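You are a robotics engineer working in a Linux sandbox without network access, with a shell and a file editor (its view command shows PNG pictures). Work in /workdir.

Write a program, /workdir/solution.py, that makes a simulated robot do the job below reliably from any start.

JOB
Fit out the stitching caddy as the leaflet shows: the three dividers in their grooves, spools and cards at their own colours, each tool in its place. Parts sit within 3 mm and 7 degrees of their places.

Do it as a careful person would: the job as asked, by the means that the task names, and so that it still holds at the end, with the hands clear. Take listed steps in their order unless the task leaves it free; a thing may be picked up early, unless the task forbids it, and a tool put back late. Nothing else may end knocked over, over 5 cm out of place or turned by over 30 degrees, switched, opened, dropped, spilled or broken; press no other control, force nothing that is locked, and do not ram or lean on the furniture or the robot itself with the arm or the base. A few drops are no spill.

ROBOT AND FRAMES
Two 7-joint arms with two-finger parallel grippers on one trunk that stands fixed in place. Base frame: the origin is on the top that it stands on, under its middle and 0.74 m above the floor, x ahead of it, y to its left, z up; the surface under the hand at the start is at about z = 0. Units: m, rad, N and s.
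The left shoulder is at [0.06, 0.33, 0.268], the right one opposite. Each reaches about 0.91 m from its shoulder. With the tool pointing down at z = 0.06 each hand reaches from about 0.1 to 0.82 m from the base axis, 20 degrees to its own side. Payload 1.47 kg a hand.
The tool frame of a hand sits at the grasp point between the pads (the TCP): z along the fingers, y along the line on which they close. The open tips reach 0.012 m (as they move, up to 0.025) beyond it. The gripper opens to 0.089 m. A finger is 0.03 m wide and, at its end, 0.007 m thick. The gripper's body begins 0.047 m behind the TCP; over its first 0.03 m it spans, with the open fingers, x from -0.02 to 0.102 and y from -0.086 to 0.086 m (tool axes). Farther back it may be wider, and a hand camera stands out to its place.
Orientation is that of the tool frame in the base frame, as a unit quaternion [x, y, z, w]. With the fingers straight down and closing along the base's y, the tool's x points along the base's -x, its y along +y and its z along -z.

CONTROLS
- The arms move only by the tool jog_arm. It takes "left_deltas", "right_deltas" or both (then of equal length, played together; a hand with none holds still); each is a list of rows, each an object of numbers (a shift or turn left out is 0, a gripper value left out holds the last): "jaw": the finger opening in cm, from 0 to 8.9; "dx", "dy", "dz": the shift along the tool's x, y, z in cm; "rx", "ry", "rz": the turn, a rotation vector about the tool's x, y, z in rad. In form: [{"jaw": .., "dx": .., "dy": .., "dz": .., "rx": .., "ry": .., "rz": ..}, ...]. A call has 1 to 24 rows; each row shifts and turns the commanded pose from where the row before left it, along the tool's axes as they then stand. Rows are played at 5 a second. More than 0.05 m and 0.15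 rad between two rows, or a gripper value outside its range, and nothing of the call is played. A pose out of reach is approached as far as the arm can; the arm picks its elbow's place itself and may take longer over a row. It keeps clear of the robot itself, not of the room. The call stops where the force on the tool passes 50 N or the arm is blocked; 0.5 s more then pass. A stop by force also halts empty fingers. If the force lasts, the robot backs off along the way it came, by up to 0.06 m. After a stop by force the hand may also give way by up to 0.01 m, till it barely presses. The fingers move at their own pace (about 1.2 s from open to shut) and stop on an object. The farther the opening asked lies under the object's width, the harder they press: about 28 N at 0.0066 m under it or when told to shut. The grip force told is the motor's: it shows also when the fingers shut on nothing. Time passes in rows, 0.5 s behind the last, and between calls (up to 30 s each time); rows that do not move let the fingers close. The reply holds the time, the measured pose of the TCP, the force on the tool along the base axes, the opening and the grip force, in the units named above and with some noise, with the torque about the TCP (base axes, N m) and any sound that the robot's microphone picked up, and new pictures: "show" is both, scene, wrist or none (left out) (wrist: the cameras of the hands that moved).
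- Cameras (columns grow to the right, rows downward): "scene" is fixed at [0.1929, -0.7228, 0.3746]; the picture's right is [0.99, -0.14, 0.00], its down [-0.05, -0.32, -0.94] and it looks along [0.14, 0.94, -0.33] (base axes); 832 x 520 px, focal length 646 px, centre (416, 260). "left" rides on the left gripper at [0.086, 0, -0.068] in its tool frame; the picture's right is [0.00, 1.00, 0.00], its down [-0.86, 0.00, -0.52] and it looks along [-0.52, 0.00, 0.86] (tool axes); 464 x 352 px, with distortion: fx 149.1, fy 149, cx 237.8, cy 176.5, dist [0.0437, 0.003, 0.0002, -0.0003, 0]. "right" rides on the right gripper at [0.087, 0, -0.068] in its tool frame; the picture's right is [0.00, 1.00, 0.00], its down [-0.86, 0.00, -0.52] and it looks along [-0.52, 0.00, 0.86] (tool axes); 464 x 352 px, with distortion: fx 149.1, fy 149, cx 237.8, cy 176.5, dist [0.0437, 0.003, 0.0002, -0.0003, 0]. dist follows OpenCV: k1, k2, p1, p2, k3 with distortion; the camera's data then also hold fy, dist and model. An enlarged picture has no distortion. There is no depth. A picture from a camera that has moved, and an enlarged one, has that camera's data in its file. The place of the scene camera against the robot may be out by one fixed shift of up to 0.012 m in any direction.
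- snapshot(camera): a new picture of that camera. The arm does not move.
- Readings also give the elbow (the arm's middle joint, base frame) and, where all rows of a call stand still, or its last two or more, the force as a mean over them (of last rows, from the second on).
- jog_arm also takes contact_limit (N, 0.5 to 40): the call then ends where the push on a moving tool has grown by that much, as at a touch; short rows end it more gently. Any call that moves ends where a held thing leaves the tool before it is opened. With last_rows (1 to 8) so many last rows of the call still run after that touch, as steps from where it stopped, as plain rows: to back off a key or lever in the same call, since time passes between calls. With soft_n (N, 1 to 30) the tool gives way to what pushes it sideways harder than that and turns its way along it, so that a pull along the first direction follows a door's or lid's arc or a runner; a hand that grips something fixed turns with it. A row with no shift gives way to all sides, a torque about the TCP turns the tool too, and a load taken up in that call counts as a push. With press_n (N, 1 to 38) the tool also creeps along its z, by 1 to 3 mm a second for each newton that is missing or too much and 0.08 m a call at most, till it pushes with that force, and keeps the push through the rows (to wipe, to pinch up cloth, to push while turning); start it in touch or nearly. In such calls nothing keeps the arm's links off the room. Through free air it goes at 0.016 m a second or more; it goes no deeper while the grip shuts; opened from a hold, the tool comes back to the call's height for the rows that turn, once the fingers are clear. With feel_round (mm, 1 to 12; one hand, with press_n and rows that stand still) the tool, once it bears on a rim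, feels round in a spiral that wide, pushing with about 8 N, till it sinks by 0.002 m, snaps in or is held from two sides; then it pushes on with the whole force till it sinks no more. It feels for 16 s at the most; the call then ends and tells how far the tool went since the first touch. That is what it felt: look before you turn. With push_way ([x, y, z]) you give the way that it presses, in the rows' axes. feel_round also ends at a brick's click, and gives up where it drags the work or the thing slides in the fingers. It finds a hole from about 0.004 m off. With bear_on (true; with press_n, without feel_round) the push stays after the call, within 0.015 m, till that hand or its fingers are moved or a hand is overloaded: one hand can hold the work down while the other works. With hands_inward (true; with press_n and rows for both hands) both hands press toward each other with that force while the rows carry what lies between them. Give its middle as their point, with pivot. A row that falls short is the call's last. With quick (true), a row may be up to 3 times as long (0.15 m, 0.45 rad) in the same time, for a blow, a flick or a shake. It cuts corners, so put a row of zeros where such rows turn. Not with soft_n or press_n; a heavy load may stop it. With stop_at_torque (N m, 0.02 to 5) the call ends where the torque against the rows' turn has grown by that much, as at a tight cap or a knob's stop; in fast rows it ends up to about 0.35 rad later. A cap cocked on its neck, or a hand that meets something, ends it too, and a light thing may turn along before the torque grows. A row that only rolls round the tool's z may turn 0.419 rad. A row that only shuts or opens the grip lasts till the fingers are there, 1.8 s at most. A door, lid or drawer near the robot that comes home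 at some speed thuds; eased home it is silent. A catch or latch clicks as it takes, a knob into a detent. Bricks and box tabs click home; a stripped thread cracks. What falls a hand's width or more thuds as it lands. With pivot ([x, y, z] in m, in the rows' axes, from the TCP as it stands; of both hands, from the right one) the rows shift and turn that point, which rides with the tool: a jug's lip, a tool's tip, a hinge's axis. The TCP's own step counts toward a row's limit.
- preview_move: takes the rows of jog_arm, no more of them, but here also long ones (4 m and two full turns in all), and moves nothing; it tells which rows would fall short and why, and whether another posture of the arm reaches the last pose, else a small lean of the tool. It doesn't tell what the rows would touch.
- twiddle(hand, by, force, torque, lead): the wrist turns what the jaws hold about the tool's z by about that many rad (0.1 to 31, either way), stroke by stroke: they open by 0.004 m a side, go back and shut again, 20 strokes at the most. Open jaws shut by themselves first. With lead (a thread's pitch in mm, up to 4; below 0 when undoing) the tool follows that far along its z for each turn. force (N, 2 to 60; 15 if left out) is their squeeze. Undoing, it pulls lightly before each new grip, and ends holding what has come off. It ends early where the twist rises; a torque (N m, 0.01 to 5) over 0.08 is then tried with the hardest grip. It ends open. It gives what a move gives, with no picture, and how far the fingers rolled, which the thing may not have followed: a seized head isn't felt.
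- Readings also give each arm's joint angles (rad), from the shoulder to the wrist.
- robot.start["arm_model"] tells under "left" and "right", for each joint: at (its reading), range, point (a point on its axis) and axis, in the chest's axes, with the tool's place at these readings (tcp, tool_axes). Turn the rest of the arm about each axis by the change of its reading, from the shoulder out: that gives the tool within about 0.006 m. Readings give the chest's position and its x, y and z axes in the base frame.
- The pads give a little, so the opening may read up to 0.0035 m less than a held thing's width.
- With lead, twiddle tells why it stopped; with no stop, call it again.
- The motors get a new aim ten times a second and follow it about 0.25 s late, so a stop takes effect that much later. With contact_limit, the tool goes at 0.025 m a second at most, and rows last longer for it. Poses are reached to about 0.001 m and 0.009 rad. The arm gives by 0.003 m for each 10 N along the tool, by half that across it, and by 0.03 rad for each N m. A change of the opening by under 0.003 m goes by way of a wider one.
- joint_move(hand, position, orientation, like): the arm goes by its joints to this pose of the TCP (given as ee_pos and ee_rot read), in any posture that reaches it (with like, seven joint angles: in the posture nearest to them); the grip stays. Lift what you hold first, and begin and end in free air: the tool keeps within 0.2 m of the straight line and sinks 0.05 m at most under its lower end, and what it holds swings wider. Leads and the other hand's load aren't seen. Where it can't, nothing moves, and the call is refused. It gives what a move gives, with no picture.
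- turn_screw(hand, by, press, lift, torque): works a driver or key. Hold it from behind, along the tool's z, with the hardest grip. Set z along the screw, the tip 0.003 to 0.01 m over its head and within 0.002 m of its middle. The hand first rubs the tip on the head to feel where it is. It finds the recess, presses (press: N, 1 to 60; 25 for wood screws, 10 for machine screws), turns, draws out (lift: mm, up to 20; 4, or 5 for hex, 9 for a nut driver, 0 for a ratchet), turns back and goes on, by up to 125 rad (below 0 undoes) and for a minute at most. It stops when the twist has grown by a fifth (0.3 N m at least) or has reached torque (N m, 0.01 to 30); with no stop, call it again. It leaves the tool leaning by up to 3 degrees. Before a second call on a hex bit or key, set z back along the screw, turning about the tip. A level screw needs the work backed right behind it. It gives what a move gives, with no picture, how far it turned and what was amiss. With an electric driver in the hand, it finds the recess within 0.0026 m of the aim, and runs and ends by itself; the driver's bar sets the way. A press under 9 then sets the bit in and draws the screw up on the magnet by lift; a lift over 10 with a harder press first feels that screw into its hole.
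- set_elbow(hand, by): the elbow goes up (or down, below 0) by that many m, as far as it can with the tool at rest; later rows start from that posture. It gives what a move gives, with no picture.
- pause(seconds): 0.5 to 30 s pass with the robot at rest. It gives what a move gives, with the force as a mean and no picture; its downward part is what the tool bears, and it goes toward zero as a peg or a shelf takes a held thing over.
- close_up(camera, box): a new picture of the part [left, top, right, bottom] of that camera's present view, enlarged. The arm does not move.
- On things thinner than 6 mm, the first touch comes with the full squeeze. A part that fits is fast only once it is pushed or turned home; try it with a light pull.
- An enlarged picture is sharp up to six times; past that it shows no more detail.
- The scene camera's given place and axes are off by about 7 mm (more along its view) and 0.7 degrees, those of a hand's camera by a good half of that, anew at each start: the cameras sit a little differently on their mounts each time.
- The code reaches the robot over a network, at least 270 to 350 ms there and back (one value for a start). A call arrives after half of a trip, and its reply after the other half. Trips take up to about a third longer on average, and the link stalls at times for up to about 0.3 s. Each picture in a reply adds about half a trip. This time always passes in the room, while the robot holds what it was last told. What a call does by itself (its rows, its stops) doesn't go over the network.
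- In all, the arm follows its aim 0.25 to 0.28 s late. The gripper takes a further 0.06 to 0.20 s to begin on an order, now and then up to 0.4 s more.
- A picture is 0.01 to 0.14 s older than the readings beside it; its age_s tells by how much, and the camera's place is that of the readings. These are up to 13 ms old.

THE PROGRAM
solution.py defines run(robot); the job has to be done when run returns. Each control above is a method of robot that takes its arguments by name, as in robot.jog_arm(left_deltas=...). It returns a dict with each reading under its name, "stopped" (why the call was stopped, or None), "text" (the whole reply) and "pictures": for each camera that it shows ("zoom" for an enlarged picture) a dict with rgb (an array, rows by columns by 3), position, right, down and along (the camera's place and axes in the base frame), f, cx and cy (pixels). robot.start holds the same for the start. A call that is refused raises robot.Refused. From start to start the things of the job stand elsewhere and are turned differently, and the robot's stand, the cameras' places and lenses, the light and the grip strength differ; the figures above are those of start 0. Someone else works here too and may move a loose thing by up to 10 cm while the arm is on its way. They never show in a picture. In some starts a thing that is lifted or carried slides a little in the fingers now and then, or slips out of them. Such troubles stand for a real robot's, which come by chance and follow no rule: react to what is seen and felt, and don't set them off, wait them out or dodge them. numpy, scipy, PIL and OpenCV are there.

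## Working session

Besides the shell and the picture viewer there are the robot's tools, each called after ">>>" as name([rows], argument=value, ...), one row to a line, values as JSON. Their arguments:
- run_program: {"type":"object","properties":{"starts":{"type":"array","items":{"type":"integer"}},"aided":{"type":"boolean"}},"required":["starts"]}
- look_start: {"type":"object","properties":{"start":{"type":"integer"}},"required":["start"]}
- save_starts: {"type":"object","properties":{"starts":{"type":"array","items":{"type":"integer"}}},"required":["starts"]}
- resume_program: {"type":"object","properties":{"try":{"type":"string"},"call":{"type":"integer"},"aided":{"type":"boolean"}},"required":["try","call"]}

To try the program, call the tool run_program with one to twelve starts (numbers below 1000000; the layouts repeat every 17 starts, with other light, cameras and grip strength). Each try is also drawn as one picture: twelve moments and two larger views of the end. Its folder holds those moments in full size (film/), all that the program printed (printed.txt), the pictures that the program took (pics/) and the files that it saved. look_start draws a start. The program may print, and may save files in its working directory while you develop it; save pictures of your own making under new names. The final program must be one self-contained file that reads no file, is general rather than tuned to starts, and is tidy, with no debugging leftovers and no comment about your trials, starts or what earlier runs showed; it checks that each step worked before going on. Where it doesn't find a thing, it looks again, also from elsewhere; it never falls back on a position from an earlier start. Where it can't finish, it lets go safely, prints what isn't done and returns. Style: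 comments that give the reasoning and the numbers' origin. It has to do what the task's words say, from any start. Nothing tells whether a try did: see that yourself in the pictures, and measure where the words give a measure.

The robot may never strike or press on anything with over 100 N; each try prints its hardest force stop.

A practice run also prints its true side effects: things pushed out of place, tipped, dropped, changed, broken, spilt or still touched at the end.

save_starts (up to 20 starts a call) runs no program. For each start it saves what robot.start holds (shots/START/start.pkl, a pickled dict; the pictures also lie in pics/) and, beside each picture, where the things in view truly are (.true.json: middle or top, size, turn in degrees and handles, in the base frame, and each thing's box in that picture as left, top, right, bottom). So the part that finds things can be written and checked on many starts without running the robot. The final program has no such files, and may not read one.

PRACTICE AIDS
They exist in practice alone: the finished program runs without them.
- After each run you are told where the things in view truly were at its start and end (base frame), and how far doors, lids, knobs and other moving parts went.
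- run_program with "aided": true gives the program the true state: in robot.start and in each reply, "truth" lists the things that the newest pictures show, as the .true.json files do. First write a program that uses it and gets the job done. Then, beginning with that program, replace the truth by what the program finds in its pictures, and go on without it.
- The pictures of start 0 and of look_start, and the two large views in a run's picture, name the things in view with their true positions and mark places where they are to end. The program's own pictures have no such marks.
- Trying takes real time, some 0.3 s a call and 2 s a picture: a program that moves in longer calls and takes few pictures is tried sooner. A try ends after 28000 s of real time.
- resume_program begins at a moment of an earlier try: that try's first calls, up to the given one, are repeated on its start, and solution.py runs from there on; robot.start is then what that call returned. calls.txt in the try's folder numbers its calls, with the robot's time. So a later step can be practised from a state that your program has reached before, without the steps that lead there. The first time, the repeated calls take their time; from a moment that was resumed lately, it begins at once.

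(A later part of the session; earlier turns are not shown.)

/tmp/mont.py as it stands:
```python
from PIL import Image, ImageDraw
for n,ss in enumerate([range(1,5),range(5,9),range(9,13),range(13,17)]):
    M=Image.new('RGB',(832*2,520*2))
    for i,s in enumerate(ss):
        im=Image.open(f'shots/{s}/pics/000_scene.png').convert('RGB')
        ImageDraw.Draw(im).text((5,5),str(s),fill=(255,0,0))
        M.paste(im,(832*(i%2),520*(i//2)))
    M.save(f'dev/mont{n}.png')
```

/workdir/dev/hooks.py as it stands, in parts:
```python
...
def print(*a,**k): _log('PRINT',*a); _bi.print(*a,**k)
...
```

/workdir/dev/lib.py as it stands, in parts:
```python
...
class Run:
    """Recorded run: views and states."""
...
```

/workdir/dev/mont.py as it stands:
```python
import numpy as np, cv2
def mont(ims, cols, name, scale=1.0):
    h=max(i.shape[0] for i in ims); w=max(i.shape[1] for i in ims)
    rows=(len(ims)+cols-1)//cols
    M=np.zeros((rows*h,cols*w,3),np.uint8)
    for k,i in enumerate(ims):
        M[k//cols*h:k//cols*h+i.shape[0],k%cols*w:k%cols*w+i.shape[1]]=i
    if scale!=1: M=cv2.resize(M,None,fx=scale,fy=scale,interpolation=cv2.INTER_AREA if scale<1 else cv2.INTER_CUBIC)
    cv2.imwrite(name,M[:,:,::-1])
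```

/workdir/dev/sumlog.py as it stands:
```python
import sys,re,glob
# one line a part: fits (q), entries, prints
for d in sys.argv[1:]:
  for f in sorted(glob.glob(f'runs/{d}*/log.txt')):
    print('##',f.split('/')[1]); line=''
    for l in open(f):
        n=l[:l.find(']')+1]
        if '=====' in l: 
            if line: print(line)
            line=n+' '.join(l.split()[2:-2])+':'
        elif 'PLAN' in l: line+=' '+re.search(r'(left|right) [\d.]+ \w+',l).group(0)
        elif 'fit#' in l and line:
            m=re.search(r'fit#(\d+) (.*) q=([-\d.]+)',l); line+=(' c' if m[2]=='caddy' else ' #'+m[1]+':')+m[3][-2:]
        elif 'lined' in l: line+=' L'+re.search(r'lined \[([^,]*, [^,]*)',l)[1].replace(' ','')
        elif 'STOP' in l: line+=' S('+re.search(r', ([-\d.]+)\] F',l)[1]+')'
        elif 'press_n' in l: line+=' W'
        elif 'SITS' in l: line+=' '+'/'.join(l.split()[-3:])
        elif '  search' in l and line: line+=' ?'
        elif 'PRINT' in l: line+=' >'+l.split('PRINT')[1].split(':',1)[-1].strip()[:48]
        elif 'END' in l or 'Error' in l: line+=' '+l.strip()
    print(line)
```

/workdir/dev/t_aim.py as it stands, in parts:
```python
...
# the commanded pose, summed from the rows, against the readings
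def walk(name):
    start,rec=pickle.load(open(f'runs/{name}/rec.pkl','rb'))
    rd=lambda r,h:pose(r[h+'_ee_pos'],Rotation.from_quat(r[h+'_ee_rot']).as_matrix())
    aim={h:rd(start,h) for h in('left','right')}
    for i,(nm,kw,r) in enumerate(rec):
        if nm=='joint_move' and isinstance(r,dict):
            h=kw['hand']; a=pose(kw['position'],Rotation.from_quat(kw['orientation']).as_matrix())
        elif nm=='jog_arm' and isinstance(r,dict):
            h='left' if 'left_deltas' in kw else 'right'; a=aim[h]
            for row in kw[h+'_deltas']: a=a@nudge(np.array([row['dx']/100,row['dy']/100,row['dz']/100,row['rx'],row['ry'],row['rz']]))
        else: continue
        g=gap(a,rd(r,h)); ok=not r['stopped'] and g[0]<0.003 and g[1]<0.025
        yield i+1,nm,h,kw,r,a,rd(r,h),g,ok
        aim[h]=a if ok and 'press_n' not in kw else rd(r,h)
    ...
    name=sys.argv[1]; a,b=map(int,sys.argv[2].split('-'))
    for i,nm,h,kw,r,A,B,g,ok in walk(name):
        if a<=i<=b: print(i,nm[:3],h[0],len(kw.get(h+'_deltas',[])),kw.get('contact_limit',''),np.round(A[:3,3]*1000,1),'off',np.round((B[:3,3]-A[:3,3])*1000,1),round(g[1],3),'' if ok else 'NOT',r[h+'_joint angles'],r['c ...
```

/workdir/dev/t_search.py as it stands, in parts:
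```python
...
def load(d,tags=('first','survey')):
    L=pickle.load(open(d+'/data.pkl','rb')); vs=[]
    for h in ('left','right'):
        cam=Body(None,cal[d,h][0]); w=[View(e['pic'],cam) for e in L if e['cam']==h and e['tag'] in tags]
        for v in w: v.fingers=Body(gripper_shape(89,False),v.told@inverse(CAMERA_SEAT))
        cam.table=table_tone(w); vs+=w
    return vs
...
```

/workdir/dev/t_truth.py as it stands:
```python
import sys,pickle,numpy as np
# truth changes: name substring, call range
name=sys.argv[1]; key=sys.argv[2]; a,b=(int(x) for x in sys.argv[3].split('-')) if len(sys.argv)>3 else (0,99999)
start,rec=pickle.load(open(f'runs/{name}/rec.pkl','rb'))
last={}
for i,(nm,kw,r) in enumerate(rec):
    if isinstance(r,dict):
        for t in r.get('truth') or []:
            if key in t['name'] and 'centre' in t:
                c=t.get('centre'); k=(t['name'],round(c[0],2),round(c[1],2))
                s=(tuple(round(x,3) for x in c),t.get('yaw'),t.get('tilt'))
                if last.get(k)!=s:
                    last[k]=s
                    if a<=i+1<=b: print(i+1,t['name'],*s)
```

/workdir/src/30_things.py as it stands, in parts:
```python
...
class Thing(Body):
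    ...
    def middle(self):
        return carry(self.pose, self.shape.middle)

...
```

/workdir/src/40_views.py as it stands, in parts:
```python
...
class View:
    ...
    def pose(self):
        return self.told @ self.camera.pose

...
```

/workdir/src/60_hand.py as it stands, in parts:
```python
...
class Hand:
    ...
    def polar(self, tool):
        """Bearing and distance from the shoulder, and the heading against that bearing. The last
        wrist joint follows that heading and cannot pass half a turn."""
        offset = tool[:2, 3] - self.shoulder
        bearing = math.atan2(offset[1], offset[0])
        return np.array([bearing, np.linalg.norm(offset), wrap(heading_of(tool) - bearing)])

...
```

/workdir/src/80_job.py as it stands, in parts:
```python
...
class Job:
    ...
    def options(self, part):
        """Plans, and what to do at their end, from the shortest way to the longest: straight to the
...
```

```bash
cd /workdir; sed -i 's/def walk(name):/def walk(name,tol=(0.003,0.025)):/; s/g\[0\]<0.003 and g\[1\]<0.025/g[0]<tol[0] and g[1]<tol[1]/; s/in walk(name):/in walk(name,(float(sys.argv[3]),0.05) if len(sys.argv)>3 else (0.003,0.025)):/' dev/t_aim.py; python3 dev/t_aim.py 017_start1 134-175 0.02 | cut -c1-150; cat > dev/t_aim2.py <<'EOF'
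from t_aim import *
for name in sys.argv[1:]:
  for tol in ((0.003,0.025),(0.02,0.05)):
    g=np.array([x[7][0]*1000 for x in walk(name,tol) if x[1]=='jog_arm' and not x[4]['stopped'] and 'press_n' not in x[3]])
    print(name,tol,len(g),np.percentile(g,[50,75,90,97]).round(1),np.sort(g)[-12:].round(1))
EOF
python3 dev/t_aim2.py 017_start0 017_start1 017_start2 017_start5 017_start9 017_start12
```

```text
134 jog l 4  [284.3  79.5 199.7] off [1.7 0.4 2. ] 0.0  [0.867, -0.422, -0.03, 2.529, -0.014, 1.038, -1.087] 287.4 
135 joi l 0  [242.2  20.4 259.7] off [ 0.1 -0.3 -0. ] 0.006  [1.007, -0.394, 0.031, 2.337, 0.007, 1.197, -0.014] 289.6 
138 jog l 1  [242.2  20.4 259.7] off [ 0.2 -0.1 -0.3] 0.006  [1.007, -0.394, 0.031, 2.339, 0.009, 1.196, -0.016] 291.8 
139 jog l 8  [189.6 209.4 135.2] off [-0.5 -1.3 -4.2] 0.004  [0.901, -0.398, -0.028, 2.721, -0.099, 1.361, -0.122] 294.2 
141 jog l 4  [133.  207.7 135.1] off [-1.4 -1.8 -1.4] 0.004  [1.014, -0.534, 0.033, 2.81, 0.012, 1.415, -0.019] 296.6 
142 jog l 21 8 [133.1 207.8  80.3] off [-0.7  0.8 -0.7] 0.004  [1.004, -0.38, 0.038, 2.887, 0.009, 1.185, -0.023] 301.7 
143 jog l 4  [132.9 207.6 135.2] off [ 0.3 -2.   0.5] 0.004  [0.998, -0.532, 0.044, 2.803, 0.014, 1.421, -0.026] 303.3 
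144 jog l 4  [132.7 207.5 199. ] off [-1.2 -0.9 -1.6] 0.004  [1.019, -0.644, 0.023, 2.684, 0.009, 1.649, -0.017] 306.6 
145 joi l 0  [240.5  17.7 259.9] off [-0.5 -0.   0. ] 0.007  [0.988, -0.386, 0.054, 2.327, 0.017, 1.204, -0.017] 308.2 
148 jog l 1  [240.5  17.7 259.9] off [-0.5  0.1 -0.1] 0.005  [0.988, -0.389, 0.054, 2.33, 0.017, 1.201, -0.017] 309.9 
149 jog l 8  [189.  208.4 134.5] off [2.5 2.1 0.2] 0.005  [0.908, -0.403, -0.045, 2.714, -0.11, 1.377, -0.129] 312.4 
151 jog l 4  [130.3 203.9 134.3] off [ 1.5  2.1 -0.5] 0.002  [1.019, -0.532, 0.026, 2.808, 0.01, 1.415, -0.012] 314.8 
152 jog l 22 8 [130.6 203.9  75.9] off [-1.4  0.8  0.6] 0.004  [1.018, -0.361, 0.042, 2.883, 0.021, 1.169, -0.007] 320.1 
153 jog l 4  [130.4 203.8 134. ] off [-1.5  2.7  3.3] 0.004  [1.009, -0.55, 0.044, 2.808, 0.021, 1.431, -0.014] 321.7 
154 jog l 4  [130.1 203.7 196.3] off [-1.5  1.8  1.5] 0.004  [1.03, -0.644, 0.023, 2.684, 0.014, 1.651, -0.003] 325.0 
155 joi l 0  [240.8  18.1 259.9] off [-0.3 -0.5  0.5] 0.008  [0.995, -0.382, 0.042, 2.323, 0.023, 1.21, -0.024] 326.5 
158 jog l 1  [240.8  18.1 259.9] off [-0.4 -0.4  0.5] 0.004  [0.995, -0.387, 0.047, 2.328, 0.017, 1.204, -0.021] 328.2 
159 jog l 8  [189.3 208.3 134.6] off [-1.7  2.5  0.4] 0.006  [0.918, -0.412, -0.049, 2.721, -0.105, 1.382, -0.119] 330.7 
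161 jog l 4  [132.7 206.3 135. ] off [-1.1  1.6  0.2] 0.003  [0.998, -0.541, 0.045, 2.81, 0.016, 1.424, -0.024] 333.0 
162 jog l 22 8 [132.7 206.3  76.2] off [0.  0.  0.5] 0.003  [0.99, -0.358, 0.058, 2.882, 0.017, 1.171, -0.023] 338.3 
164 jog l 14 3 [125.1 219.5  50.8] off [-0.4 -1.3  1. ] 0.002  [0.99, -0.314, 0.065, 2.946, 0.023, 1.063, -0.021] 342.8 
165 jog l 1  [125.1 219.5  50.8] off [-0.5 -1.3  1.1] 0.002  [0.99, -0.314, 0.065, 2.946, 0.023, 1.063, -0.019] 344.2 
166 jog l 8 12 [124.6 218.2  65.9] off [0.8 0.9 1.2] 0.0  [0.986, -0.382, 0.061, 2.937, 0.021, 1.14, -0.026] 346.8 
167 jog l 15  [253.7 114.9 114.3] off [-0.4  0.1  1.2] 0.005  [1.054, -0.127, 0.07, 2.546, -0.421, 1.155, -0.564] 350.6 
169 jog l 13 4 [253.6 115.5  87.3] off [-1.3 -0.4  1.1] 0.002  [1.045, -0.063, 0.075, 2.573, -0.454, 1.072, -0.511] 355.1 
171 jog l 3 4 [253.4 115.3  87.4] off [-1.1 -0.1  1.1] 0.001  [1.045, -0.063, 0.075, 2.573, -0.454, 1.072, -0.511] 357.6 
172 jog l 3 4 [253.3 114.7  87.2] off [-0.1  0.4 -0.2] 0.003  [1.045, -0.051, 0.075, 2.566, -0.457, 1.077, -0.506] 359.0 
173 jog l 8 3 [253.4 114.7  81.5] off [-1.  -0.7  1.6] 0.003  [1.045, -0.037, 0.079, 2.566, -0.461, 1.065, -0.497] 361.5 
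174 jog l 15 4 [252.6 113.6  57.5] off [0.6 0.5 4. ] 0.003 NOT [1.037, 0.026, 0.077, 2.573, -0.49, 1.004, -0.463] 365.0 ["stopped in row 13 (left hand
175 jog l 1  [253.2 114.1  61.5] off [0. 0. 0.] 0.0  [1.037, 0.026, 0.077, 2.573, -0.49, 1.002, -0.463] 366.4 
017_start0 (0.003, 0.025) 557 [1.  1.5 1.9 2.6] [2.7 2.7 2.8 2.8 2.8 3.  3.1 3.2 3.2 3.4 3.9 4.1]
017_start0 (0.02, 0.05) 557 [1.  1.5 1.9 2.6] [2.7 2.7 2.8 2.8 2.8 2.9 3.  3.2 3.2 3.3 3.4 3.9]
017_start1 (0.003, 0.025) 488 [1.2 1.9 2.7 3.5] [3.8 3.8 3.8 3.9 4.  4.1 4.2 4.2 4.4 4.8 4.8 5.1]
017_start1 (0.02, 0.05) 488 [1.2 1.8 2.7 3.4] [3.5 3.6 3.7 3.8 4.1 4.1 4.2 4.4 4.5 4.8 4.8 5.1]
017_start2 (0.003, 0.025) 442 [1.  1.4 1.9 2.7] [  3.    3.1   3.5   4.   89.5  91.1  93.6  93.9  95.7  95.9  97.3 101.2]
017_start2 (0.02, 0.05) 442 [1.  1.4 1.9 2.6] [  2.9   3.    3.1   3.5  89.5  91.1  93.6  93.9  95.7  95.9  97.3 101.2]
017_start5 (0.003, 0.025) 317 [1.  1.5 2.  2.5] [2.4 2.5 2.5 2.6 2.6 2.7 2.8 2.8 2.9 3.1 3.1 3.4]
017_start5 (0.02, 0.05) 317 [1.  1.5 1.8 2.4] [2.3 2.3 2.4 2.4 2.5 2.5 2.6 2.8 2.9 3.1 3.4 4. ]
017_start9 (0.003, 0.025) 310 [0.8 1.1 1.6 2. ] [1.9 1.9 2.  2.  2.1 2.2 2.2 2.3 2.3 2.4 2.5 4.7]
017_start9 (0.02, 0.05) 310 [0.8 1.1 1.6 2. ] [1.9 1.9 2.  2.  2.1 2.2 2.2 2.3 2.3 2.4 2.5 4.7]
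017_start12 (0.003, 0.025) 301 [1.1 1.5 1.9 2.5] [2.4 2.4 2.5 2.5 2.5 2.6 2.6 2.6 2.6 2.7 2.9 3. ]
017_start12 (0.02, 0.05) 301 [1.1 1.5 1.9 2.5] [2.4 2.4 2.5 2.5 2.5 2.6 2.6 2.6 2.6 2.7 2.9 3. ]
```

```bash
cd /workdir; python3 dev/sumlog.py 017_start2 017_start5 017_start9 | grep -v inspect | cut -c1-700 | grep ">\| W.* W\|##"; awk -F'[][]' '$2>=305 && $2<=350' runs/017_start2/log.txt | grep "PLAN\|preview" | cut -c1-330;  grep -h "preview" runs/017*/log.txt | sed 's/.*preview//' | sed 's/[0-9.]\+/N/g' | cut -c1-200 | sort | uniq -c | sort -rn | head
```

```text
## 017_start2
[112]blue spool: right 2.12 set_in #38:93 #39:70 >it is not where it was #40:20 #41:94 ? #42:82 ? #43:81 right 2.12 set_in #44:94 #45:83 c76 #47:84 c79 #49:81 L0.1,0.34 S(60.4) c75 #51:86 True/1.0/0.1
[211]yellow spool: left 1.8 set_in #62:87 #63:85 S(100.2) >it slipped out of the fingers #64:24 #65:27 ? #66:23 ? #67:79 left 6.75 set_down #68:85 #69:81 S(34.8) S(89.4) >it slipped out of the fingers #70:20 #71:22 ? #72:12 ? #73:84 right 6.1 set_down #74:88 >the hand did not get through right 6.14 set_down #75:88 >the hand did not get through right 5.75 set_down #76:88 >the hand did not get through right 6.9 set_down #77:88 >the hand did not get through left 8.82 set_down #78:86 #79:83 S(30.5) #80:43 #81:00 ? ? #82:80 right 4.81 set_in #83:92 #84:90 c77 #86:82 c75 #88:86 L0.27,-0.04 S(61.5) c79 #90:88 True/0.9/0.0
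[501]purple card: right 0.34 set_in #120:94 #121:93 c84 #123:96 c81 #125:88 L-0.24,0.04 S(68.1) c70 #127:73 #128:29 #129:52 False/2.8/7.4 >it is not seen to sit in its place #130:62 #131:58 #132:90 #133:29 #134:29 #135:31 ? #136:82 #137:39 #138:82 ? #139:82 right 0.71 set_in #140:86 #141:89 c86 #143:95 c83 #145:87 L-0.11,-0.41 S(68.5) c72 #147:49 #148:48 #149:45 False/0.4/1.4 >it is not seen to sit in its place #150:91 #151:77 #152:92 #153:28 #154:29 #155:31 ? #156:86 #157:44 #158:86 ? #159:86
[834]pincushion: left 1.33 set_in #196:00 >it is not where it was #197:36 #198:00 ? ? #199:94 left 1.17 set_in #200:00 #201:97 c85 #203:81 c74 #205:77 #206:78 L0.51,0.21 S(56.6) W S(51.0) c52 >it is not seen to sit in its place c80 #209:91 #210:00 ? #211:92 ? #212:92
## 017_start5
[481]handle divider: left 3.67 set_in #162:76 #163:87 S(144.3) >it slipped out of the fingers #164:28 #165:32 ? #166:35 #167:44 ? #168:85 left 7.18 hand_over #169:85 #170:89 #171:92 c78 #173:93 c78 #175:95 L0.2,0.22 S(89.6) c83 #177:84 True/0.9/0.1
## 017_start9
[476]handle divider: right 3.19 set_in #168:84 #169:82 c78 #171:73 #172:79 S(109.0) c69 #174:64 #175:67 S(108.9) S(108.6) S(108.8) S(108.4) S(108.8) S(108.4) L-1.12,-0.3 S(108.3) W S(107.4) W S(106.9) W S(106.5) c77 #177:30 c73 #179:55 #180:68 S(107.5) c70 #182:60 #183:70 S(107.7) S(107.7) S(108.2) S(108.2) S(108.7) S(109.0) L-1.1,1.15 S(108.9) W S(108.4) W S(108.0) W S(107.0) c77 #185:47 S(104.3) c72 #187:62 #188:80 S(106.2) c70 #190:83 S(105.4) S(105.1) S(104.9) S(105.1) S(105.0) S(104.9) L0.52,-1.55 S(104.9) W S(104.2) W S(104.0) W S(103.3) c78 #192:49 c74 #194:68 #195:82 S(100.8) c74 #197:61 #198:81 S(100.7) S(100.5) S(100.5) S(100.4) S(100.4) S(99.9) L0.94,0.04 S(99.8) W S(99.7) W S(99.
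[311] PLAN yellow spool right 6.1 set_down pick [303.0, 213.0, 35.0] [1.15, 0.59, 0.62] place [429.0, -233.0, 37.0] [0.26, 0.38, 0.79] z [0.26, -0.45, -0.85] [0.43, 0.75, -0.5] gap 0.011 cpu 146
[319] PLAN yellow spool right 6.14 set_down pick [303.0, 212.0, 34.0] [1.15, 0.59, 0.62] place [431.0, -230.0, 36.0] [0.26, 0.38, 0.78] z [0.26, -0.45, -0.86] [0.43, 0.75, -0.5] gap 0.011 cpu 154
[327] PLAN yellow spool right 5.75 set_down pick [303.0, 212.0, 34.0] [1.15, 0.59, 0.62] place [431.0, -230.0, 36.0] [0.26, 0.38, 0.78] z [0.26, -0.45, -0.86] [0.43, 0.75, -0.5] gap 0.011 cpu 163
[335] PLAN yellow spool right 6.9 set_down pick [302.0, 212.0, 34.0] [1.15, 0.59, 0.62] place [431.0, -230.0, 36.0] [0.26, 0.38, 0.78] z [0.26, -0.45, -0.86] [0.43, 0.75, -0.5] gap 0.011 cpu 172
[344] PLAN yellow spool left 8.82 set_down pick [307.0, 215.0, 37.0] [-0.44, 0.27, 2.28] place [429.0, -196.0, 37.0] [-0.96, 0.64, -0.09] z [0.04, -0.5, -0.86] [0.43, -0.75, -0.5] gap 0.011 cpu 180
     17  left hand would fall short: row N, N (row N: the arm would meet the other arm; short by N m and N rad; no clear posture reaches the last pose from here; it does with the tool turned by [-N, N, N] rad
     12  left hand would fall short: row N, N (row N: the arm would meet the other arm; short by N m and N rad; another posture of the arm reaches the last pose)
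      8  right hand would fall short: row N, N (row N: the arm would meet the other arm; short by N m and N rad; no clear posture reaches the last pose from here; it does with the tool turned by [N, N, N] rad
      6  left hand would fall short: row N, N (row N: the arm would meet the other arm; short by N m and N rad; no clear posture reaches the last pose from here; it does with the tool turned by [-N, N, -N] ra
      5  left hand would fall short: row N, N (row N: the arm would meet the other arm; short by N m and N rad; no clear posture reaches the last pose from here; it does with the tool turned by [-N, -N, N] ra
      4  left hand would fall short: row N, N (row N: the arm would meet the other arm; short by N m and N rad; no clear posture reaches the last pose from here; it does with the tool turned by [-N, -N, -N] r
      3  right hand would fall short: row N, N, N (row N: the arm would meet the other arm; short by N m and N rad; no clear posture reaches the last pose from here; it does with the tool turned by [N, N, N] 
      2  right hand would fall short: row N, N (row N: the arm would meet the other arm; short by N m and N rad; no clear posture reaches the last pose from here)
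      2  right hand would fall short: row N, N (row N: the arm would meet the other arm; short by N m and N rad; another posture of the arm reaches the last pose)
      2  left hand would fall short: row N, N, N (row N: the arm would meet the other arm; short by N m and N rad; no clear posture reaches the last pose from here)
```

```bash
cd /workdir; grep -h "SITS.* card" runs/017_start[012]/log.txt | awk '$NF>3' ; cat > dev/t_lean.py <<'EOF'
import sys,pickle,numpy as np
for name in sys.argv[1:]:
    start,rec=pickle.load(open(f'runs/{name}/rec.pkl','rb')); last={}
    for i,(nm,kw,r) in enumerate(rec):
        for t in (r.get('truth') or []) if isinstance(r,dict) else []:
            if t['name']=='floss card' and abs(t['centre'][2]-0.031)<0.0015 and t['tilt']>1:
                k=tuple(np.round(t['centre'][:2],2))
                if last.get(k)!=t['tilt']: last[k]=t['tilt']; print(name,i+1,t['centre'],t['tilt'],t['yaw'])
EOF
python3 dev/t_lean.py 017_start0 017_start1 017_start2 017_start5 017_start9 017_start12; awk -F'[][]' '$2>=228 && $2<=240' runs/017_start0/log.txt | cut -c1-200
```

```text
[240] SITS teal card True 2.0 5.4
[853] SITS teal card True 2.5 6.9
[1093] SITS teal card False 2.3 7.2
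[303] SITS orange card True 2.2 5.9
[695] SITS orange card False 2.5 7.8
[770] SITS orange card False 2.0 3.5
[815] SITS orange card True 2.6 6.6
[863] SITS orange card False 2.8 7.2
[528] SITS purple card False 2.8 7.4
017_start0 236 [0.292, -0.045, 0.031] 5 -84.0
017_start0 259 [0.292, -0.045, 0.031] 6 -84.0
017_start0 436 [0.359, -0.001, 0.031] 179 -84.0
017_start0 436 [0.292, -0.046, 0.031] 7 -84.0
017_start0 437 [0.359, -0.001, 0.031] 180 -84.0
017_start0 1137 [0.292, -0.046, 0.031] 9 -84.0
017_start0 1139 [0.36, -0.009, 0.031] 173 -84.0
017_start0 1139 [0.364, -0.045, 0.031] 7 -84.0
017_start0 1139 [0.289, -0.017, 0.031] 7 -84.0
017_start0 1159 [0.363, -0.046, 0.031] 7 -84.0
017_start1 299 [0.201, -0.021, 0.031] 5 -111.0
017_start1 300 [0.201, -0.021, 0.031] 6 -111.0
017_start1 351 [0.201, -0.021, 0.031] 7 -111.0
017_start1 754 [0.201, -0.021, 0.031] 6 -111.0
017_start1 764 [0.201, -0.02, 0.031] 2 -111.0
017_start1 766 [0.201, -0.018, 0.031] 4 -111.0
017_start1 767 [0.202, -0.017, 0.031] 7 -111.0
017_start1 966 [0.202, -0.017, 0.031] 8 -111.0
017_start2 524 [0.315, -0.072, 0.031] 5 -95.0
017_start2 525 [0.315, -0.073, 0.031] 7 -95.0
017_start2 582 [0.316, -0.071, 0.031] 2 -95.0
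[228]   fit#73 caddy q=0.84 col=0.23 moved [0.7, -0.1, -0.0] rot [0.0, 0.0, -0.0] TRUE off [-0.7, 0.7, 0.9] tilt 0 yaw -84.0
[228]   fit#74 teal card q=0.88 col=0.51 moved [0.0, -0.8, 0.1] rot [-0.4, -0.3, -0.1] TRUE off [-0.6, 0.6, 0.5] tilt 1 yaw -84.0
[228]   miss [0.31, 0.09, 42.49] in hand [0.7, 0.8, 61.3] rot [-0.4, 0.0, 0.1]
[229] jog r 14 {'contact_limit': 4} t 496.8 [290.5, -43.2, 81.3] F [-0.4, 0.7, 0.6] o 2.0 24.1 q7 0.747  
[230]   fit#75 caddy q=0.82 col=0.13 moved [0.1, 0.0, 0.0] rot [0.0, -0.0, -0.0] TRUE off [-0.8, 0.8, 0.9] tilt 0 yaw -84.0
[230]   fit#76 teal card q=0.84 col=0.51 moved [-0.0, -0.1, 0.0] rot [-0.1, 0.1, -0.1] TRUE off [-1.1, 0.4, 0.1] tilt 0 yaw -84.0
[230]   miss [-0.19, 0.56, 11.94] in hand [0.6, 0.8, 61.3] rot [-0.5, -0.1, 0.2]
[231] jog r 3 {'contact_limit': 4} t 499.2 [290.6, -43.1, 81.4] F [0.1, 0.2, -0.2] o 2.0 23.7 q7 0.747  
[232] jog r 3 {'contact_limit': 4} t 500.7 [290.6, -43.1, 81.4] F [0.4, -0.3, 0.8] o 2.0 24.2 q7 0.747  
[233] jog r 3 {'contact_limit': 4} t 502.1 [291.4, -44.3, 81.3] F [0.9, 0.2, -0.9] o 2.0 23.9 q7 0.733  
[233]   lined [0.62, -0.01, 11.95]
[234] jog r 9 {'contact_limit': 3} t 504.7 [291.3, -43.7, 75.4] F [-0.9, -0.8, -0.2] o 2.0 24.5 q7 0.74  
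[235] jog r 7 {'contact_limit': 4} t 506.9 [291.5, -43.6, 69.3] F [0.6, -0.1, 0.8] o 2.0 24.3 q7 0.745 STOP stopped in row 6 (right hand): the force 
[236] jog r 1  t 508.4 [291.5, -43.7, 69.3] F [-0.5, 0.3, -0.5] o 9.7 0.2 q7 0.745  
[237] jog r 9 {'contact_limit': 4} t 511.1 [291.3, -43.8, 89.5] F [0.2, 0.2, 0.0] o 9.7 0.0 q7 0.726  
[238] jog r 4  t 512.7 [291.6, -43.4, 136.1] F [0.1, 0.1, 0.4] o 9.7 0.0 q7 0.702  
[239] jog r 3  t 514.2 [296.6, -82.6, 136.6] F [-0.8, -0.3, -0.1] o 9.7 0.2 q7 0.607  
[240]   fit#77 caddy q=0.70 col=0.24 moved [0.1, 0.0, 0.0] rot [-0.0, 0.0, -0.1] TRUE off [-0.8, 0.9, 0.9] tilt 0 yaw -84.0
[240]   fit#78 trial q=0.65 col=0.32 moved [2.3, 0.4, -1.2] rot [5.3, -3.0, 0.1] 
[240]   fit#79 trial q=0.35 col=0.05 moved [0.4, -1.4, -0.4] rot [0.5, -0.3, 0.4] 
[240]   fit#80 trial q=0.79 col=0.28 moved [0.6, 0.2, -0.3] rot [1.4, -0.1, 0.4] 
[240] SITS teal card True 2.0 5.4
[240] ===== orange card cpu 100
```

```bash
cd /workdir; awk -F'[][]' '$2>=442 && $2<=790' runs/017_start0/log.txt | grep "PLAN\|STOP\|PRINT\|search\|fit#.*thimble\| 28\.\| 2[3-9]\.[0-9] q7" | cut -c1-250 | sed 's/stopped in row//; s/contact_limit/c/' | head -70; python3 dev/t_truth.py 017_start0 thimble 440-800
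```

```text
[452] PLAN thimble left 3.5 set_in pick [228.0, -245.0, 29.0] [-1.29, 0.6, 1.81] place [357.0, 35.0, 57.0] [-0.78, 0.42, -0.69] z [-0.26, -0.15, -0.96] [-0.03, 0.29, -0.96] gap 0.011 cpu 152
[453] jog l 1  t 929.3 [157.5, -15.9, 259.7] F [0.2, -0.2, 0.5] o 28.6 0.1 q7 0.002  
[454] jog l 16  t 933.5 [271.1, -276.7, 134.0] F [-0.4, 1.3, -0.1] o 28.6 0.0 q7 1.47  
[455]   fit#132 thimble q=0.80 col=0.31 moved [-0.3, 0.7, 0.0] rot [-0.0, -0.0, -0.0] TRUE off [-0.8, -0.4, 0.2] tilt 0 yaw -178.0
[456] jog l 4  t 935.8 [233.4, -239.6, 133.4] F [-0.1, 0.4, 0.0] o 28.6 0.0 q7 1.466  
[457] jog l 24 {'c': 8} t 941.4 [233.7, -239.7, 68.5] F [-0.3, -0.2, 0.1] o 28.6 0.0 q7 1.41  
[458] jog l 6 {'c': 8} t 943.5 [234.8, -239.5, 56.9] F [-0.3, 1.5, -0.3] o 28.6 0.0 q7 1.398  
[459]   fit#133 thimble q=0.63 col=0.35 moved [0.0, -0.1, 0.0] rot [-0.0, -0.0, -0.0] TRUE off [-0.8, -0.3, 0.2] tilt 0 yaw -178.0
[460] jog l 13 {'c': 3} t 948.1 [226.3, -244.0, 28.5] F [-0.4, -0.4, 0.5] o 28.6 0.2 q7 1.396  
[461] jog l 1  t 949.6 [226.3, -243.9, 28.8] F [-0.3, 0.5, 1.0] o 18.1 28.0 q7 1.398  
[462] jog l 7 {'c': 12} t 951.8 [226.9, -244.0, 41.9] F [-0.6, 0.0, -0.3] o 18.1 28.0 q7 1.408  
[463] jog l 24  t 954.2 [271.5, -185.1, 54.9] F [1.3, -0.2, -0.1] o 6.0 0.0 q7 0.965 STOP  8 (left hand): the held thing left the tool; the commanded pose is now the measured one 
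[463] PRINT thimble: it slipped out of the fingers
[486]   search thimble 12 [(0.4, 0.83, [240.0, -248.0, 10.0], 99), (0.33, 0.73, [240.0, -248.0, 11.0], 104), (0.25, 0.56, [239.0, -247.0, 10.0], 75), (0.21, 0.55, [237.0, -245.0, 10.0], 154)] cpu 159 TRUE off [-1.2, 0.1, -1.7] tilt 96 yaw -128.0
[497]   search thimble 3 [(0.23, 0.77, [240.0, -248.0, 9.0], 94), (0.14, 0.43, [241.0, -248.0, 11.0], 130), (0.09, 0.32, [238.0, -246.0, 12.0], 161), (0.06, 0.27, [239.0, -246.0, 12.0], 129)] cpu 161 TRUE off [-1.0, 0.5, -0.9] tilt 96 yaw -128.0
[502] PLAN thimble left 2.45 set_down pick [242.0, -248.0, 31.0] [-1.27, 0.61, 0.51] place [170.0, -95.0, 37.0] [-1.32, 0.44, -0.25] z [-0.1, -0.0, -1.0] [0.0, 0.0, -1.0] gap 0.011 cpu 168
[503] jog l 1  t 1023.5 [163.2, -13.8, 259.4] F [-0.1, -0.2, 1.2] o 28.8 0.2 q7 0.003  
[504] jog l 9  t 1026.1 [282.3, -211.5, 133.0] F [0.8, -0.7, -0.1] o 28.8 0.0 q7 0.337  
[505]   fit#138 thimble q=0.84 col=0.35 moved [-0.7, 0.7, -0.8] rot [1.2, 4.9, 0.0] TRUE off [-0.7, -0.4, -0.7] tilt 96 yaw -128.0
[506] jog l 4  t 1028.4 [244.4, -251.3, 133.2] F [-0.2, 0.2, 0.0] o 28.8 0.0 q7 0.379  
[507] jog l 24 {'c': 8} t 1034.1 [245.3, -249.9, 69.0] F [0.0, -0.1, 0.1] o 28.8 0.1 q7 0.361  
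[508] jog l 7 {'c': 8} t 1036.3 [245.6, -249.3, 53.9] F [-0.2, -0.2, 0.0] o 28.8 0.0 q7 0.356  
[509]   fit#139 thimble q=0.87 col=0.27 moved [1.1, -0.3, -0.2] rot [-0.5, -0.9, 0.0] TRUE off [-0.2, -0.4, 0.2] tilt 96 yaw -128.0
[510] jog l 12 {'c': 3} t 1040.3 [241.0, -247.7, 29.0] F [-0.5, 0.4, 0.8] o 28.8 0.1 q7 0.363  
[511] jog l 1  t 1042.7 [240.9, -247.7, 29.5] F [1.2, -0.8, 2.3] o 18.5 27.9 q7 0.363  
[512] jog l 7 {'c': 12} t 1045.0 [240.3, -247.1, 42.8] F [0.6, 0.5, -0.4] o 18.5 28.3 q7 0.367  
[513] jog l 13  t 1048.5 [168.5, -92.6, 43.9] F [0.2, -0.4, -0.3] o 18.5 27.5 q7 -0.215  
[514] jog l 10 {'c': 3} t 1050.5 [167.7, -92.9, 30.8] F [-0.1, -0.3, 0.5] o 18.5 28.3 q7 -0.204 STOP  6 (left hand): the force  
[515] jog l 1  t 1052.0 [167.7, -92.9, 30.8] F [0.2, -0.2, 0.2] o 28.3 0.2 q7 -0.204  
[516] jog l 10 {'c': 4} t 1054.8 [169.0, -93.6, 53.4] F [-0.1, 0.3, -0.2] o 28.3 0.0 q7 -0.216  
[517] jog l 5  t 1056.6 [168.1, -92.8, 135.1] F [0.2, -0.5, -0.6] o 28.3 0.1 q7 -0.244  
[518] jog l 5  t 1058.5 [167.4, -90.5, 220.6] F [0.0, -1.0, 0.5] o 28.3 0.1 q7 -0.262  
[519] joi l 0  t 1062.6 [253.1, 596.9, 330.0] F [0.2, 0.0, 0.5] o 28.3 0.1 q7 0.007  
[538]   search thimble 12 [(0.34, 0.65, [169.0, -95.0, 10.0], 79), (0.31, 0.74, [169.0, -95.0, 10.0], 96), (0.25, 0.5, [169.0, -95.0, 9.0], 105), (0.24, 0.59, [169.0, -93.0, 10.0], 67)] cpu 175 TRUE off [-0.9, -0.3, -1.9] tilt 95 yaw -173.0
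[549]   search thimble 3 [(0.25, 0.68, [169.0, -95.0, 9.0], 92), (0.17, 0.55, [169.0, -96.0, 8.0], 92), (0.12, 0.33, [170.0, -94.0, 9.0], 72), (0.11, 0.31, [169.0, -94.0, 10.0], 95)] cpu 177 TRUE off [-1.0, 0.2, -0.8] tilt 95 yaw -173.0
[552] joi l 0  t 1119.3 [155.6, -16.6, 259.5] F [-1.0, 1.3, -0.7] o 28.3 0.0 q7 0.01  
[554] joi l 0  t 1124.3 [156.1, -16.4, 259.5] F [0.0, 0.2, 0.1] o 28.3 0.1 q7 0.009  
[556] PLAN thimble left 1.17 set_down pick [168.0, -96.0, 31.0] [-1.32, 0.44, -0.22] place [170.0, -95.0, 37.0] [-1.32, 0.44, -0.25] z [0.07, 0.04, -1.0] [0.0, 0.0, -1.0] gap 0.011 cpu 185
[557] jog l 1  t 1126.1 [156.1, -16.4, 259.5] F [-0.2, 0.0, 0.2] o 28.3 0.0 q7 0.009  
[558] jog l 6  t 1128.1 [213.9, -97.7, 132.0] F [-0.1, 0.3, 1.0] o 28.3 0.1 q7 -0.213  
[559]   fit#143 thimble q=0.87 col=0.29 moved [-1.0, 0.3, -0.2] rot [0.4, 4.4, 0.0] TRUE off [-1.3, -0.1, -1.0] tilt 95 yaw -173.0
[560] jog l 4  t 1130.4 [164.1, -99.8, 133.2] F [-0.8, 0.5, 1.1] o 28.3 0.1 q7 -0.101  
[561] jog l 24 {'c': 8} t 1136.0 [163.1, -102.1, 70.3] F [0.6, 0.8, -0.5] o 28.3 0.1 q7 -0.066  
[561] PRINT thimble: the hand did not get through
[562] jog l 4  t 1137.6 [162.8, -103.3, 134.8] F [-1.0, -0.7, 0.4] o 28.3 0.1 q7 -0.096  
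[563] jog l 4  t 1147.3 [164.1, -104.2, 198.9] F [-0.3, -0.8, -0.7] o 28.3 0.2 q7 -0.12  
[564] joi l 0  t 1149.0 [155.8, -17.3, 260.2] F [-0.8, -0.2, -0.2] o 28.3 0.0 q7 -0.005  
[566] PLAN thimble left 2.22 set_down pick [168.0, -98.0, 31.0] [-1.32, 0.44, -0.23] place [170.0, -95.0, 37.0] [-1.32, 0.44, -0.25] z [0.07, 0.12, -0.99] [0.0, 0.0, -1.0] gap 0.011 cpu 193
[567] jog l 1  t 1150.7 [155.8, -17.3, 260.2] F [0.6, 0.4, -0.5] o 28.3 0.0 q7 -0.005  
[568] jog l 7  t 1153.1 [212.9, -107.2, 132.8] F [0.0, -0.3, -0.3] o 28.3 0.1 q7 -0.192  
[569]   fit#144 thimble q=0.87 col=0.29 moved [-0.0, -0.4, -0.2] rot [-0.1, 0.0, -0.0] TRUE off [-0.8, -0.3, -1.0] tilt 95 yaw -173.0
[570] jog l 4  t 1155.3 [164.6, -101.4, 133.0] F [-0.7, -0.7, 0.6] o 28.3 0.0 q7 -0.099  
[571] jog l 24 {'c': 8} t 1161.0 [165.4, -101.8, 66.8] F [0.1, -0.4, -0.2] o 28.3 0.1 q7 -0.065  
[572] jog l 6 {'c': 8} t 1163.1 [165.3, -101.7, 54.0] F [0.8, 0.0, -0.8] o 28.3 0.1 q7 -0.058  
[573]   fit#145 thimble q=0.80 col=0.39 moved [0.9, -0.2, -0.2] rot [-0.3, -0.6, 0.0] TRUE off [-0.8, -0.5, -0.2] tilt 95 yaw -173.0
[574] jog l 12 {'c': 3} t 1167.0 [166.8, -98.1, 28.2] F [0.3, -0.2, 0.5] o 28.3 0.1 q7 -0.063  
[575] jog l 1  t 1168.7 [166.8, -98.2, 28.3] F [-0.9, -0.2, -0.1] o 18.9 28.1 q7 -0.063  
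[576] jog l 7 {'c': 12} t 1171.0 [167.7, -99.1, 39.9] F [-0.1, -0.4, -1.0] o 18.9 27.7 q7 -0.07  
[577] jog l 5  t 1172.8 [169.2, -96.0, 42.8] F [-0.5, 0.8, -0.4] o 18.9 27.7 q7 -0.229  
[578] jog l 10 {'c': 3} t 1175.0 [170.0, -96.5, 29.6] F [0.0, 0.2, 1.7] o 18.9 28.4 q7 -0.223 STOP  7 (left hand): the force  
[579] jog l 1  t 1176.5 [170.0, -96.4, 29.5] F [0.6, -0.6, -0.5] o 28.4 0.0 q7 -0.223  
[580] jog l 10 {'c': 4} t 1179.3 [170.0, -96.2, 52.7] F [-1.1, 0.2, 0.5] o 28.4 0.1 q7 -0.23  
[581] jog l 5  t 1181.1 [169.2, -96.6, 135.4] F [-0.3, 0.6, -0.1] o 28.4 0.0 q7 -0.244  
[582] jog l 5  t 1183.0 [168.5, -96.7, 219.3] F [0.0, 0.7, -0.2] o 28.4 0.0 q7 -0.255  
[583] joi l 0  t 1186.5 [253.5, 597.5, 329.8] F [-0.9, 0.5, 0.4] o 28.4 0.1 q7 0.009  
[602]   search thimble 12 [(0.45, 0.82, [171.0, -96.0, 10.0], 93), (0.27, 0.51, [173.0, -94.0, 15.0], 106), (0.26, 0.53, [173.0, -95.0, 17.0], 107), (0.26, 0.49, [173.0, -94.0, 14.0], 104)] cpu 201 TRUE off [-0.6, 0.1, -1.6] tilt 96 yaw -173.0
[613]   search thimble 3 [(0.23, 0.7, [171.0, -97.0, 9.0], 93), (0.1, 0.25, [171.0, -95.0, 9.0], 111), (0.09, 0.26, [171.0, -95.0, 11.0], 95), (0.08, 0.25, [171.0, -95.0, 9.0], 89)] cpu 203 TRUE off [-0.8, 0.5, -1.3] tilt 96 yaw -173.0
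[616] joi l 0  t 1243.7 [155.7, -18.0, 259.7] F [0.2, 0.5, 0.3] o 28.4 0.0 q7 0.005  
[618] joi l 0  t 1250.4 [156.2, -17.9, 260.1] F [0.7, 0.1, 0.4] o 28.4 0.1 q7 0.003  
[620] PLAN thimble left 2.4 set_down pick [172.0, -98.0, 31.0] [-1.32, 0.44, -0.25] place [170.0, -95.0, 37.0] [-1.32, 0.44, -0.25] z [-0.03, 0.05, -1.0] [0.0, 0.0, -1.0] gap 0.011 cpu 212
461 steel thimble (0.222, -0.246, 0.011) -178.0 0
462 steel thimble (0.223, -0.246, 0.025) -178.0 0
463 steel thimble (0.239, -0.248, 0.008) -128.0 96
511 steel thimble (0.239, -0.248, 0.008) -129.0 95
512 steel thimble (0.238, -0.247, 0.022) -129.0 95
513 steel thimble (0.169, -0.094, 0.023) 177.0 87
514 steel thimble (0.168, -0.094, 0.01) 178.0 87
515 steel thimble (0.168, -0.095, 0.008) -173.0 95
576 steel thimble (0.169, -0.096, 0.02) -173.0 95
577 steel thimble (0.169, -0.095, 0.023) 179.0 89
578 steel thimble (0.17, -0.096, 0.01) 179.0 89
579 steel thimble (0.17, -0.096, 0.008) -173.0 96
629 steel thimble (0.17, -0.096, 0.008) -176.0 95
630 steel thimble (0.171, -0.097, 0.021) -176.0 95
631 steel thimble (0.169, -0.096, 0.023) 177.0 88
632 steel thimble (0.169, -0.096, 0.01) 177.0 88
633 steel thimble (0.169, -0.096, 0.008) -176.0 95
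684 steel thimble (0.171, -0.096, 0.009) -179.0 95
685 steel thimble (0.172, -0.097, 0.02) 178.0 94
686 steel thimble (0.449, -0.213, 0.023) 177.0 90
687 steel thimble (0.45, -0.214, 0.01) 177.0 90
688 steel thimble (0.451, -0.215, 0.009) -179.0 96
689 steel thimble (0.452, -0.215, 0.008) -179.0 96
735 steel thimble (0.45, -0.215, 0.009) -178.0 95
736 steel thimble (0.449, -0.215, 0.022) -177.0 95
737 steel thimble (0.454, -0.234, 0.031) -139.0 47
738 steel thimble (0.449, -0.215, 0.033) -60.0 1
739 steel thimble (0.45, -0.215, 0.011) -60.0 1
740 steel thimble (0.45, -0.215, 0.011) -60.0 0
787 steel thimble (0.451, -0.215, 0.011) -60.0 0
788 steel thimble (0.45, -0.215, 0.026) -60.0 0
789 steel thimble (0.451, -0.147, 0.008) -136.0 96
```

```bash
cd /workdir; awk -F'[][]' '$2>=497 && $2<=730' runs/017_start0/log.txt | grep "PLAN\|preview" | cut -c1-330; cat > dev/t_opt.py <<'EOF'
from lib import *
R=Run(sys.argv[1]); n=int(sys.argv[2]); k=max(j for j,(_,s) in enumerate(R.states) if s['n']<=n)
job=R.job(k); sc=job.scene; part=next(p for p in sc.parts if p.name==R.states[k][0] and not p.seated); print(part.name,R.states[k][1]['n'],part.middle.round(3),part.pose[:3,2].round(2))
t=time.time()
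for plans,finish in job.options(part):
    plans=sorted(plans,key=lambda p:p.cost); print(finish.__name__,len(plans),f'{time.time()-t:.1f}s'); t=time.time()
    for r in plans[:int(sys.argv[3]) if len(sys.argv)>3 else 3]:
        k=r.start@r.grip.tool; print('  ',r.hand.side,round(r.cost,2),'g',round(r.grip.cost,2),'pick',(k[:3,3]*1000).round(),r.hand.polar(k).round(2),k[:3,2].round(2),'place',(r.place[:3,3]*1000).round(),r.hand.polar(r.place).round(2),r.place[:3,2].round(2))
EOF
python3 dev/t_opt.py 017_start0 500; python3 dev/t_opt.py 017_start0 555;  python3 dev/t_opt.py 017_start0 720
```

```text
[502] PLAN thimble left 2.45 set_down pick [242.0, -248.0, 31.0] [-1.27, 0.61, 0.51] place [170.0, -95.0, 37.0] [-1.32, 0.44, -0.25] z [-0.1, -0.0, -1.0] [0.0, 0.0, -1.0] gap 0.011 cpu 168
[553] preview left hand would fall short: row 1, 2 (row 1: the arm would meet the other arm; short by 0.031 m and 0.122 rad; no clear posture reaches the last pose from here; it does with the tool turned by [-0.192, 0.157, 0.087] rad about the 
[556] PLAN thimble left 1.17 set_down pick [168.0, -96.0, 31.0] [-1.32, 0.44, -0.22] place [170.0, -95.0, 37.0] [-1.32, 0.44, -0.25] z [0.07, 0.04, -1.0] [0.0, 0.0, -1.0] gap 0.011 cpu 185
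[566] PLAN thimble left 2.22 set_down pick [168.0, -98.0, 31.0] [-1.32, 0.44, -0.23] place [170.0, -95.0, 37.0] [-1.32, 0.44, -0.25] z [0.07, 0.12, -0.99] [0.0, 0.0, -1.0] gap 0.011 cpu 193
[617] preview left hand would fall short: row 1, 2 (row 1: the arm would meet the other arm; short by 0.02 m and 0.087 rad; no clear posture reaches the last pose from here; it does with the tool turned by [-0.262, 0.0, 0.0] rad about the base 
[620] PLAN thimble left 2.4 set_down pick [172.0, -98.0, 31.0] [-1.32, 0.44, -0.25] place [170.0, -95.0, 37.0] [-1.32, 0.44, -0.25] z [-0.03, 0.05, -1.0] [0.0, 0.0, -1.0] gap 0.011 cpu 212
[671] preview left hand would fall short: row 1, 2 (row 1: the arm would meet the other arm; short by 0.025 m and 0.122 rad; no clear posture reaches the last pose from here; it does with the tool turned by [-0.175, 0.157, 0.122] rad about the 
[675] PLAN thimble right 2.55 set_down pick [171.0, -99.0, 34.0] [1.12, 0.26, 0.44] place [450.0, -215.0, 40.0] [0.29, 0.41, 1.28] z [-0.05, 0.1, -0.99] [-0.0, 0.0, -1.0] gap 0.011 cpu 232
[726] PLAN thimble right 11.62 set_down pick [450.0, -230.0, 31.0] [0.25, 0.4, -1.89] place [450.0, -239.0, 29.0] [0.23, 0.4, 1.34] z [0.09, 0.55, -0.83] [0.0, 0.87, -0.5] gap 0.007 cpu 247
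thimble 497 [ 0.24  -0.248  0.009] [ 0.72 -0.69 -0.07]
set_in 0 1.6s
set_down 0 1.8s
set_down 192 3.6s
   left 2.45 g 1.0 pick [ 242. -248.   31.] [-1.27  0.61  0.51] [-0.1 -0.  -1. ] place [170. -95.  37.] [-1.32  0.44 -0.25] [ 0.  0. -1.]
   left 2.46 g 1.0 pick [ 242. -248.   31.] [-1.27  0.61  0.51] [-0.1 -0.  -1. ] place [170. -15.  37.] [-1.26  0.36 -0.31] [ 0.  0. -1.]
   left 2.46 g 1.0 pick [ 242. -248.   31.] [-1.27  0.61  0.51] [-0.1 -0.  -1. ] place [160.  65.  37.] [-1.21  0.28 -0.36] [ 0.  0. -1.]
thimble 549 [ 0.169 -0.095  0.009] [ 0.03 -1.   -0.04]
set_in 0 1.6s
set_down 8 3.9s
   left 6.13 g 2.0 pick [ 168. -110.   32.] [-1.33  0.45 -0.2 ] [ 0.05  0.54 -0.84] place [ 438. -195.   29.] [-0.95  0.65 -0.1 ] [ 0.43 -0.75 -0.5 ]
   left 6.13 g 2.0 pick [ 168. -110.   32.] [-1.33  0.45 -0.2 ] [ 0.05  0.54 -0.84] place [ 438. -195.   29.] [-0.95  0.65 -0.1 ] [ 0.43 -0.75 -0.5 ]
   left 6.47 g 2.0 pick [ 168. -110.   32.] [-1.33  0.45 -0.2 ] [ 0.05  0.54 -0.84] place [170. -72.  29.] [-1.3   0.42 -0.27] [-0.   -0.87 -0.5 ]
set_down 100 3.4s
   left 1.17 g 1.0 pick [168. -96.  31.] [-1.32  0.44 -0.22] [ 0.07  0.04 -1.  ] place [170. -95.  37.] [-1.32  0.44 -0.25] [ 0.  0. -1.]
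   left 1.17 g 1.0 pick [168. -96.  31.] [-1.32  0.44 -0.22] [ 0.07  0.04 -1.  ] place [170. -15.  37.] [-1.26  0.36 -0.31] [ 0.  0. -1.]
   left 1.18 g 1.0 pick [168. -96.  31.] [-1.32  0.44 -0.22] [ 0.07  0.04 -1.  ] place [160.  65.  37.] [-1.21  0.28 -0.36] [ 0.  0. -1.]
thimble 667 [ 0.17  -0.096  0.009] [-0.01 -0.99 -0.1 ]
set_in 0 0.0s
set_down 8 5.0s
   left 6.61 g 2.0 pick [ 171. -112.   31.] [-1.32  0.46 -0.27] [-0.04  0.59 -0.81] place [ 438. -195.   29.] [-0.95  0.65 -0.1 ] [ 0.43 -0.75 -0.5 ]
   left 6.61 g 2.0 pick [ 171. -112.   31.] [-1.32  0.46 -0.27] [-0.04  0.59 -0.81] place [ 438. -195.   29.] [-0.95  0.65 -0.1 ] [ 0.43 -0.75 -0.5 ]
   left 6.93 g 2.0 pick [ 171. -112.   31.] [-1.32  0.46 -0.27] [-0.04  0.59 -0.81] place [170. -72.  29.] [-1.3   0.42 -0.27] [-0.   -0.87 -0.5 ]
set_down 120 3.2s
   left 1.23 g 1.0 pick [171. -98.  31.] [-1.32  0.44 -0.26] [-0.05  0.1  -0.99] place [170. -95.  37.] [-1.32  0.44 -0.25] [ 0.  0. -1.]
   left 1.23 g 1.0 pick [171. -98.  31.] [-1.32  0.44 -0.26] [-0.05  0.1  -0.99] place [170. -15.  37.] [-1.26  0.36 -0.31] [ 0.  0. -1.]
   left 1.24 g 1.0 pick [171. -98.  31.] [-1.32  0.44 -0.26] [-0.05  0.1  -0.99] place [160.  65.  37.] [-1.21  0.28 -0.36] [ 0.  0. -1.]
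```

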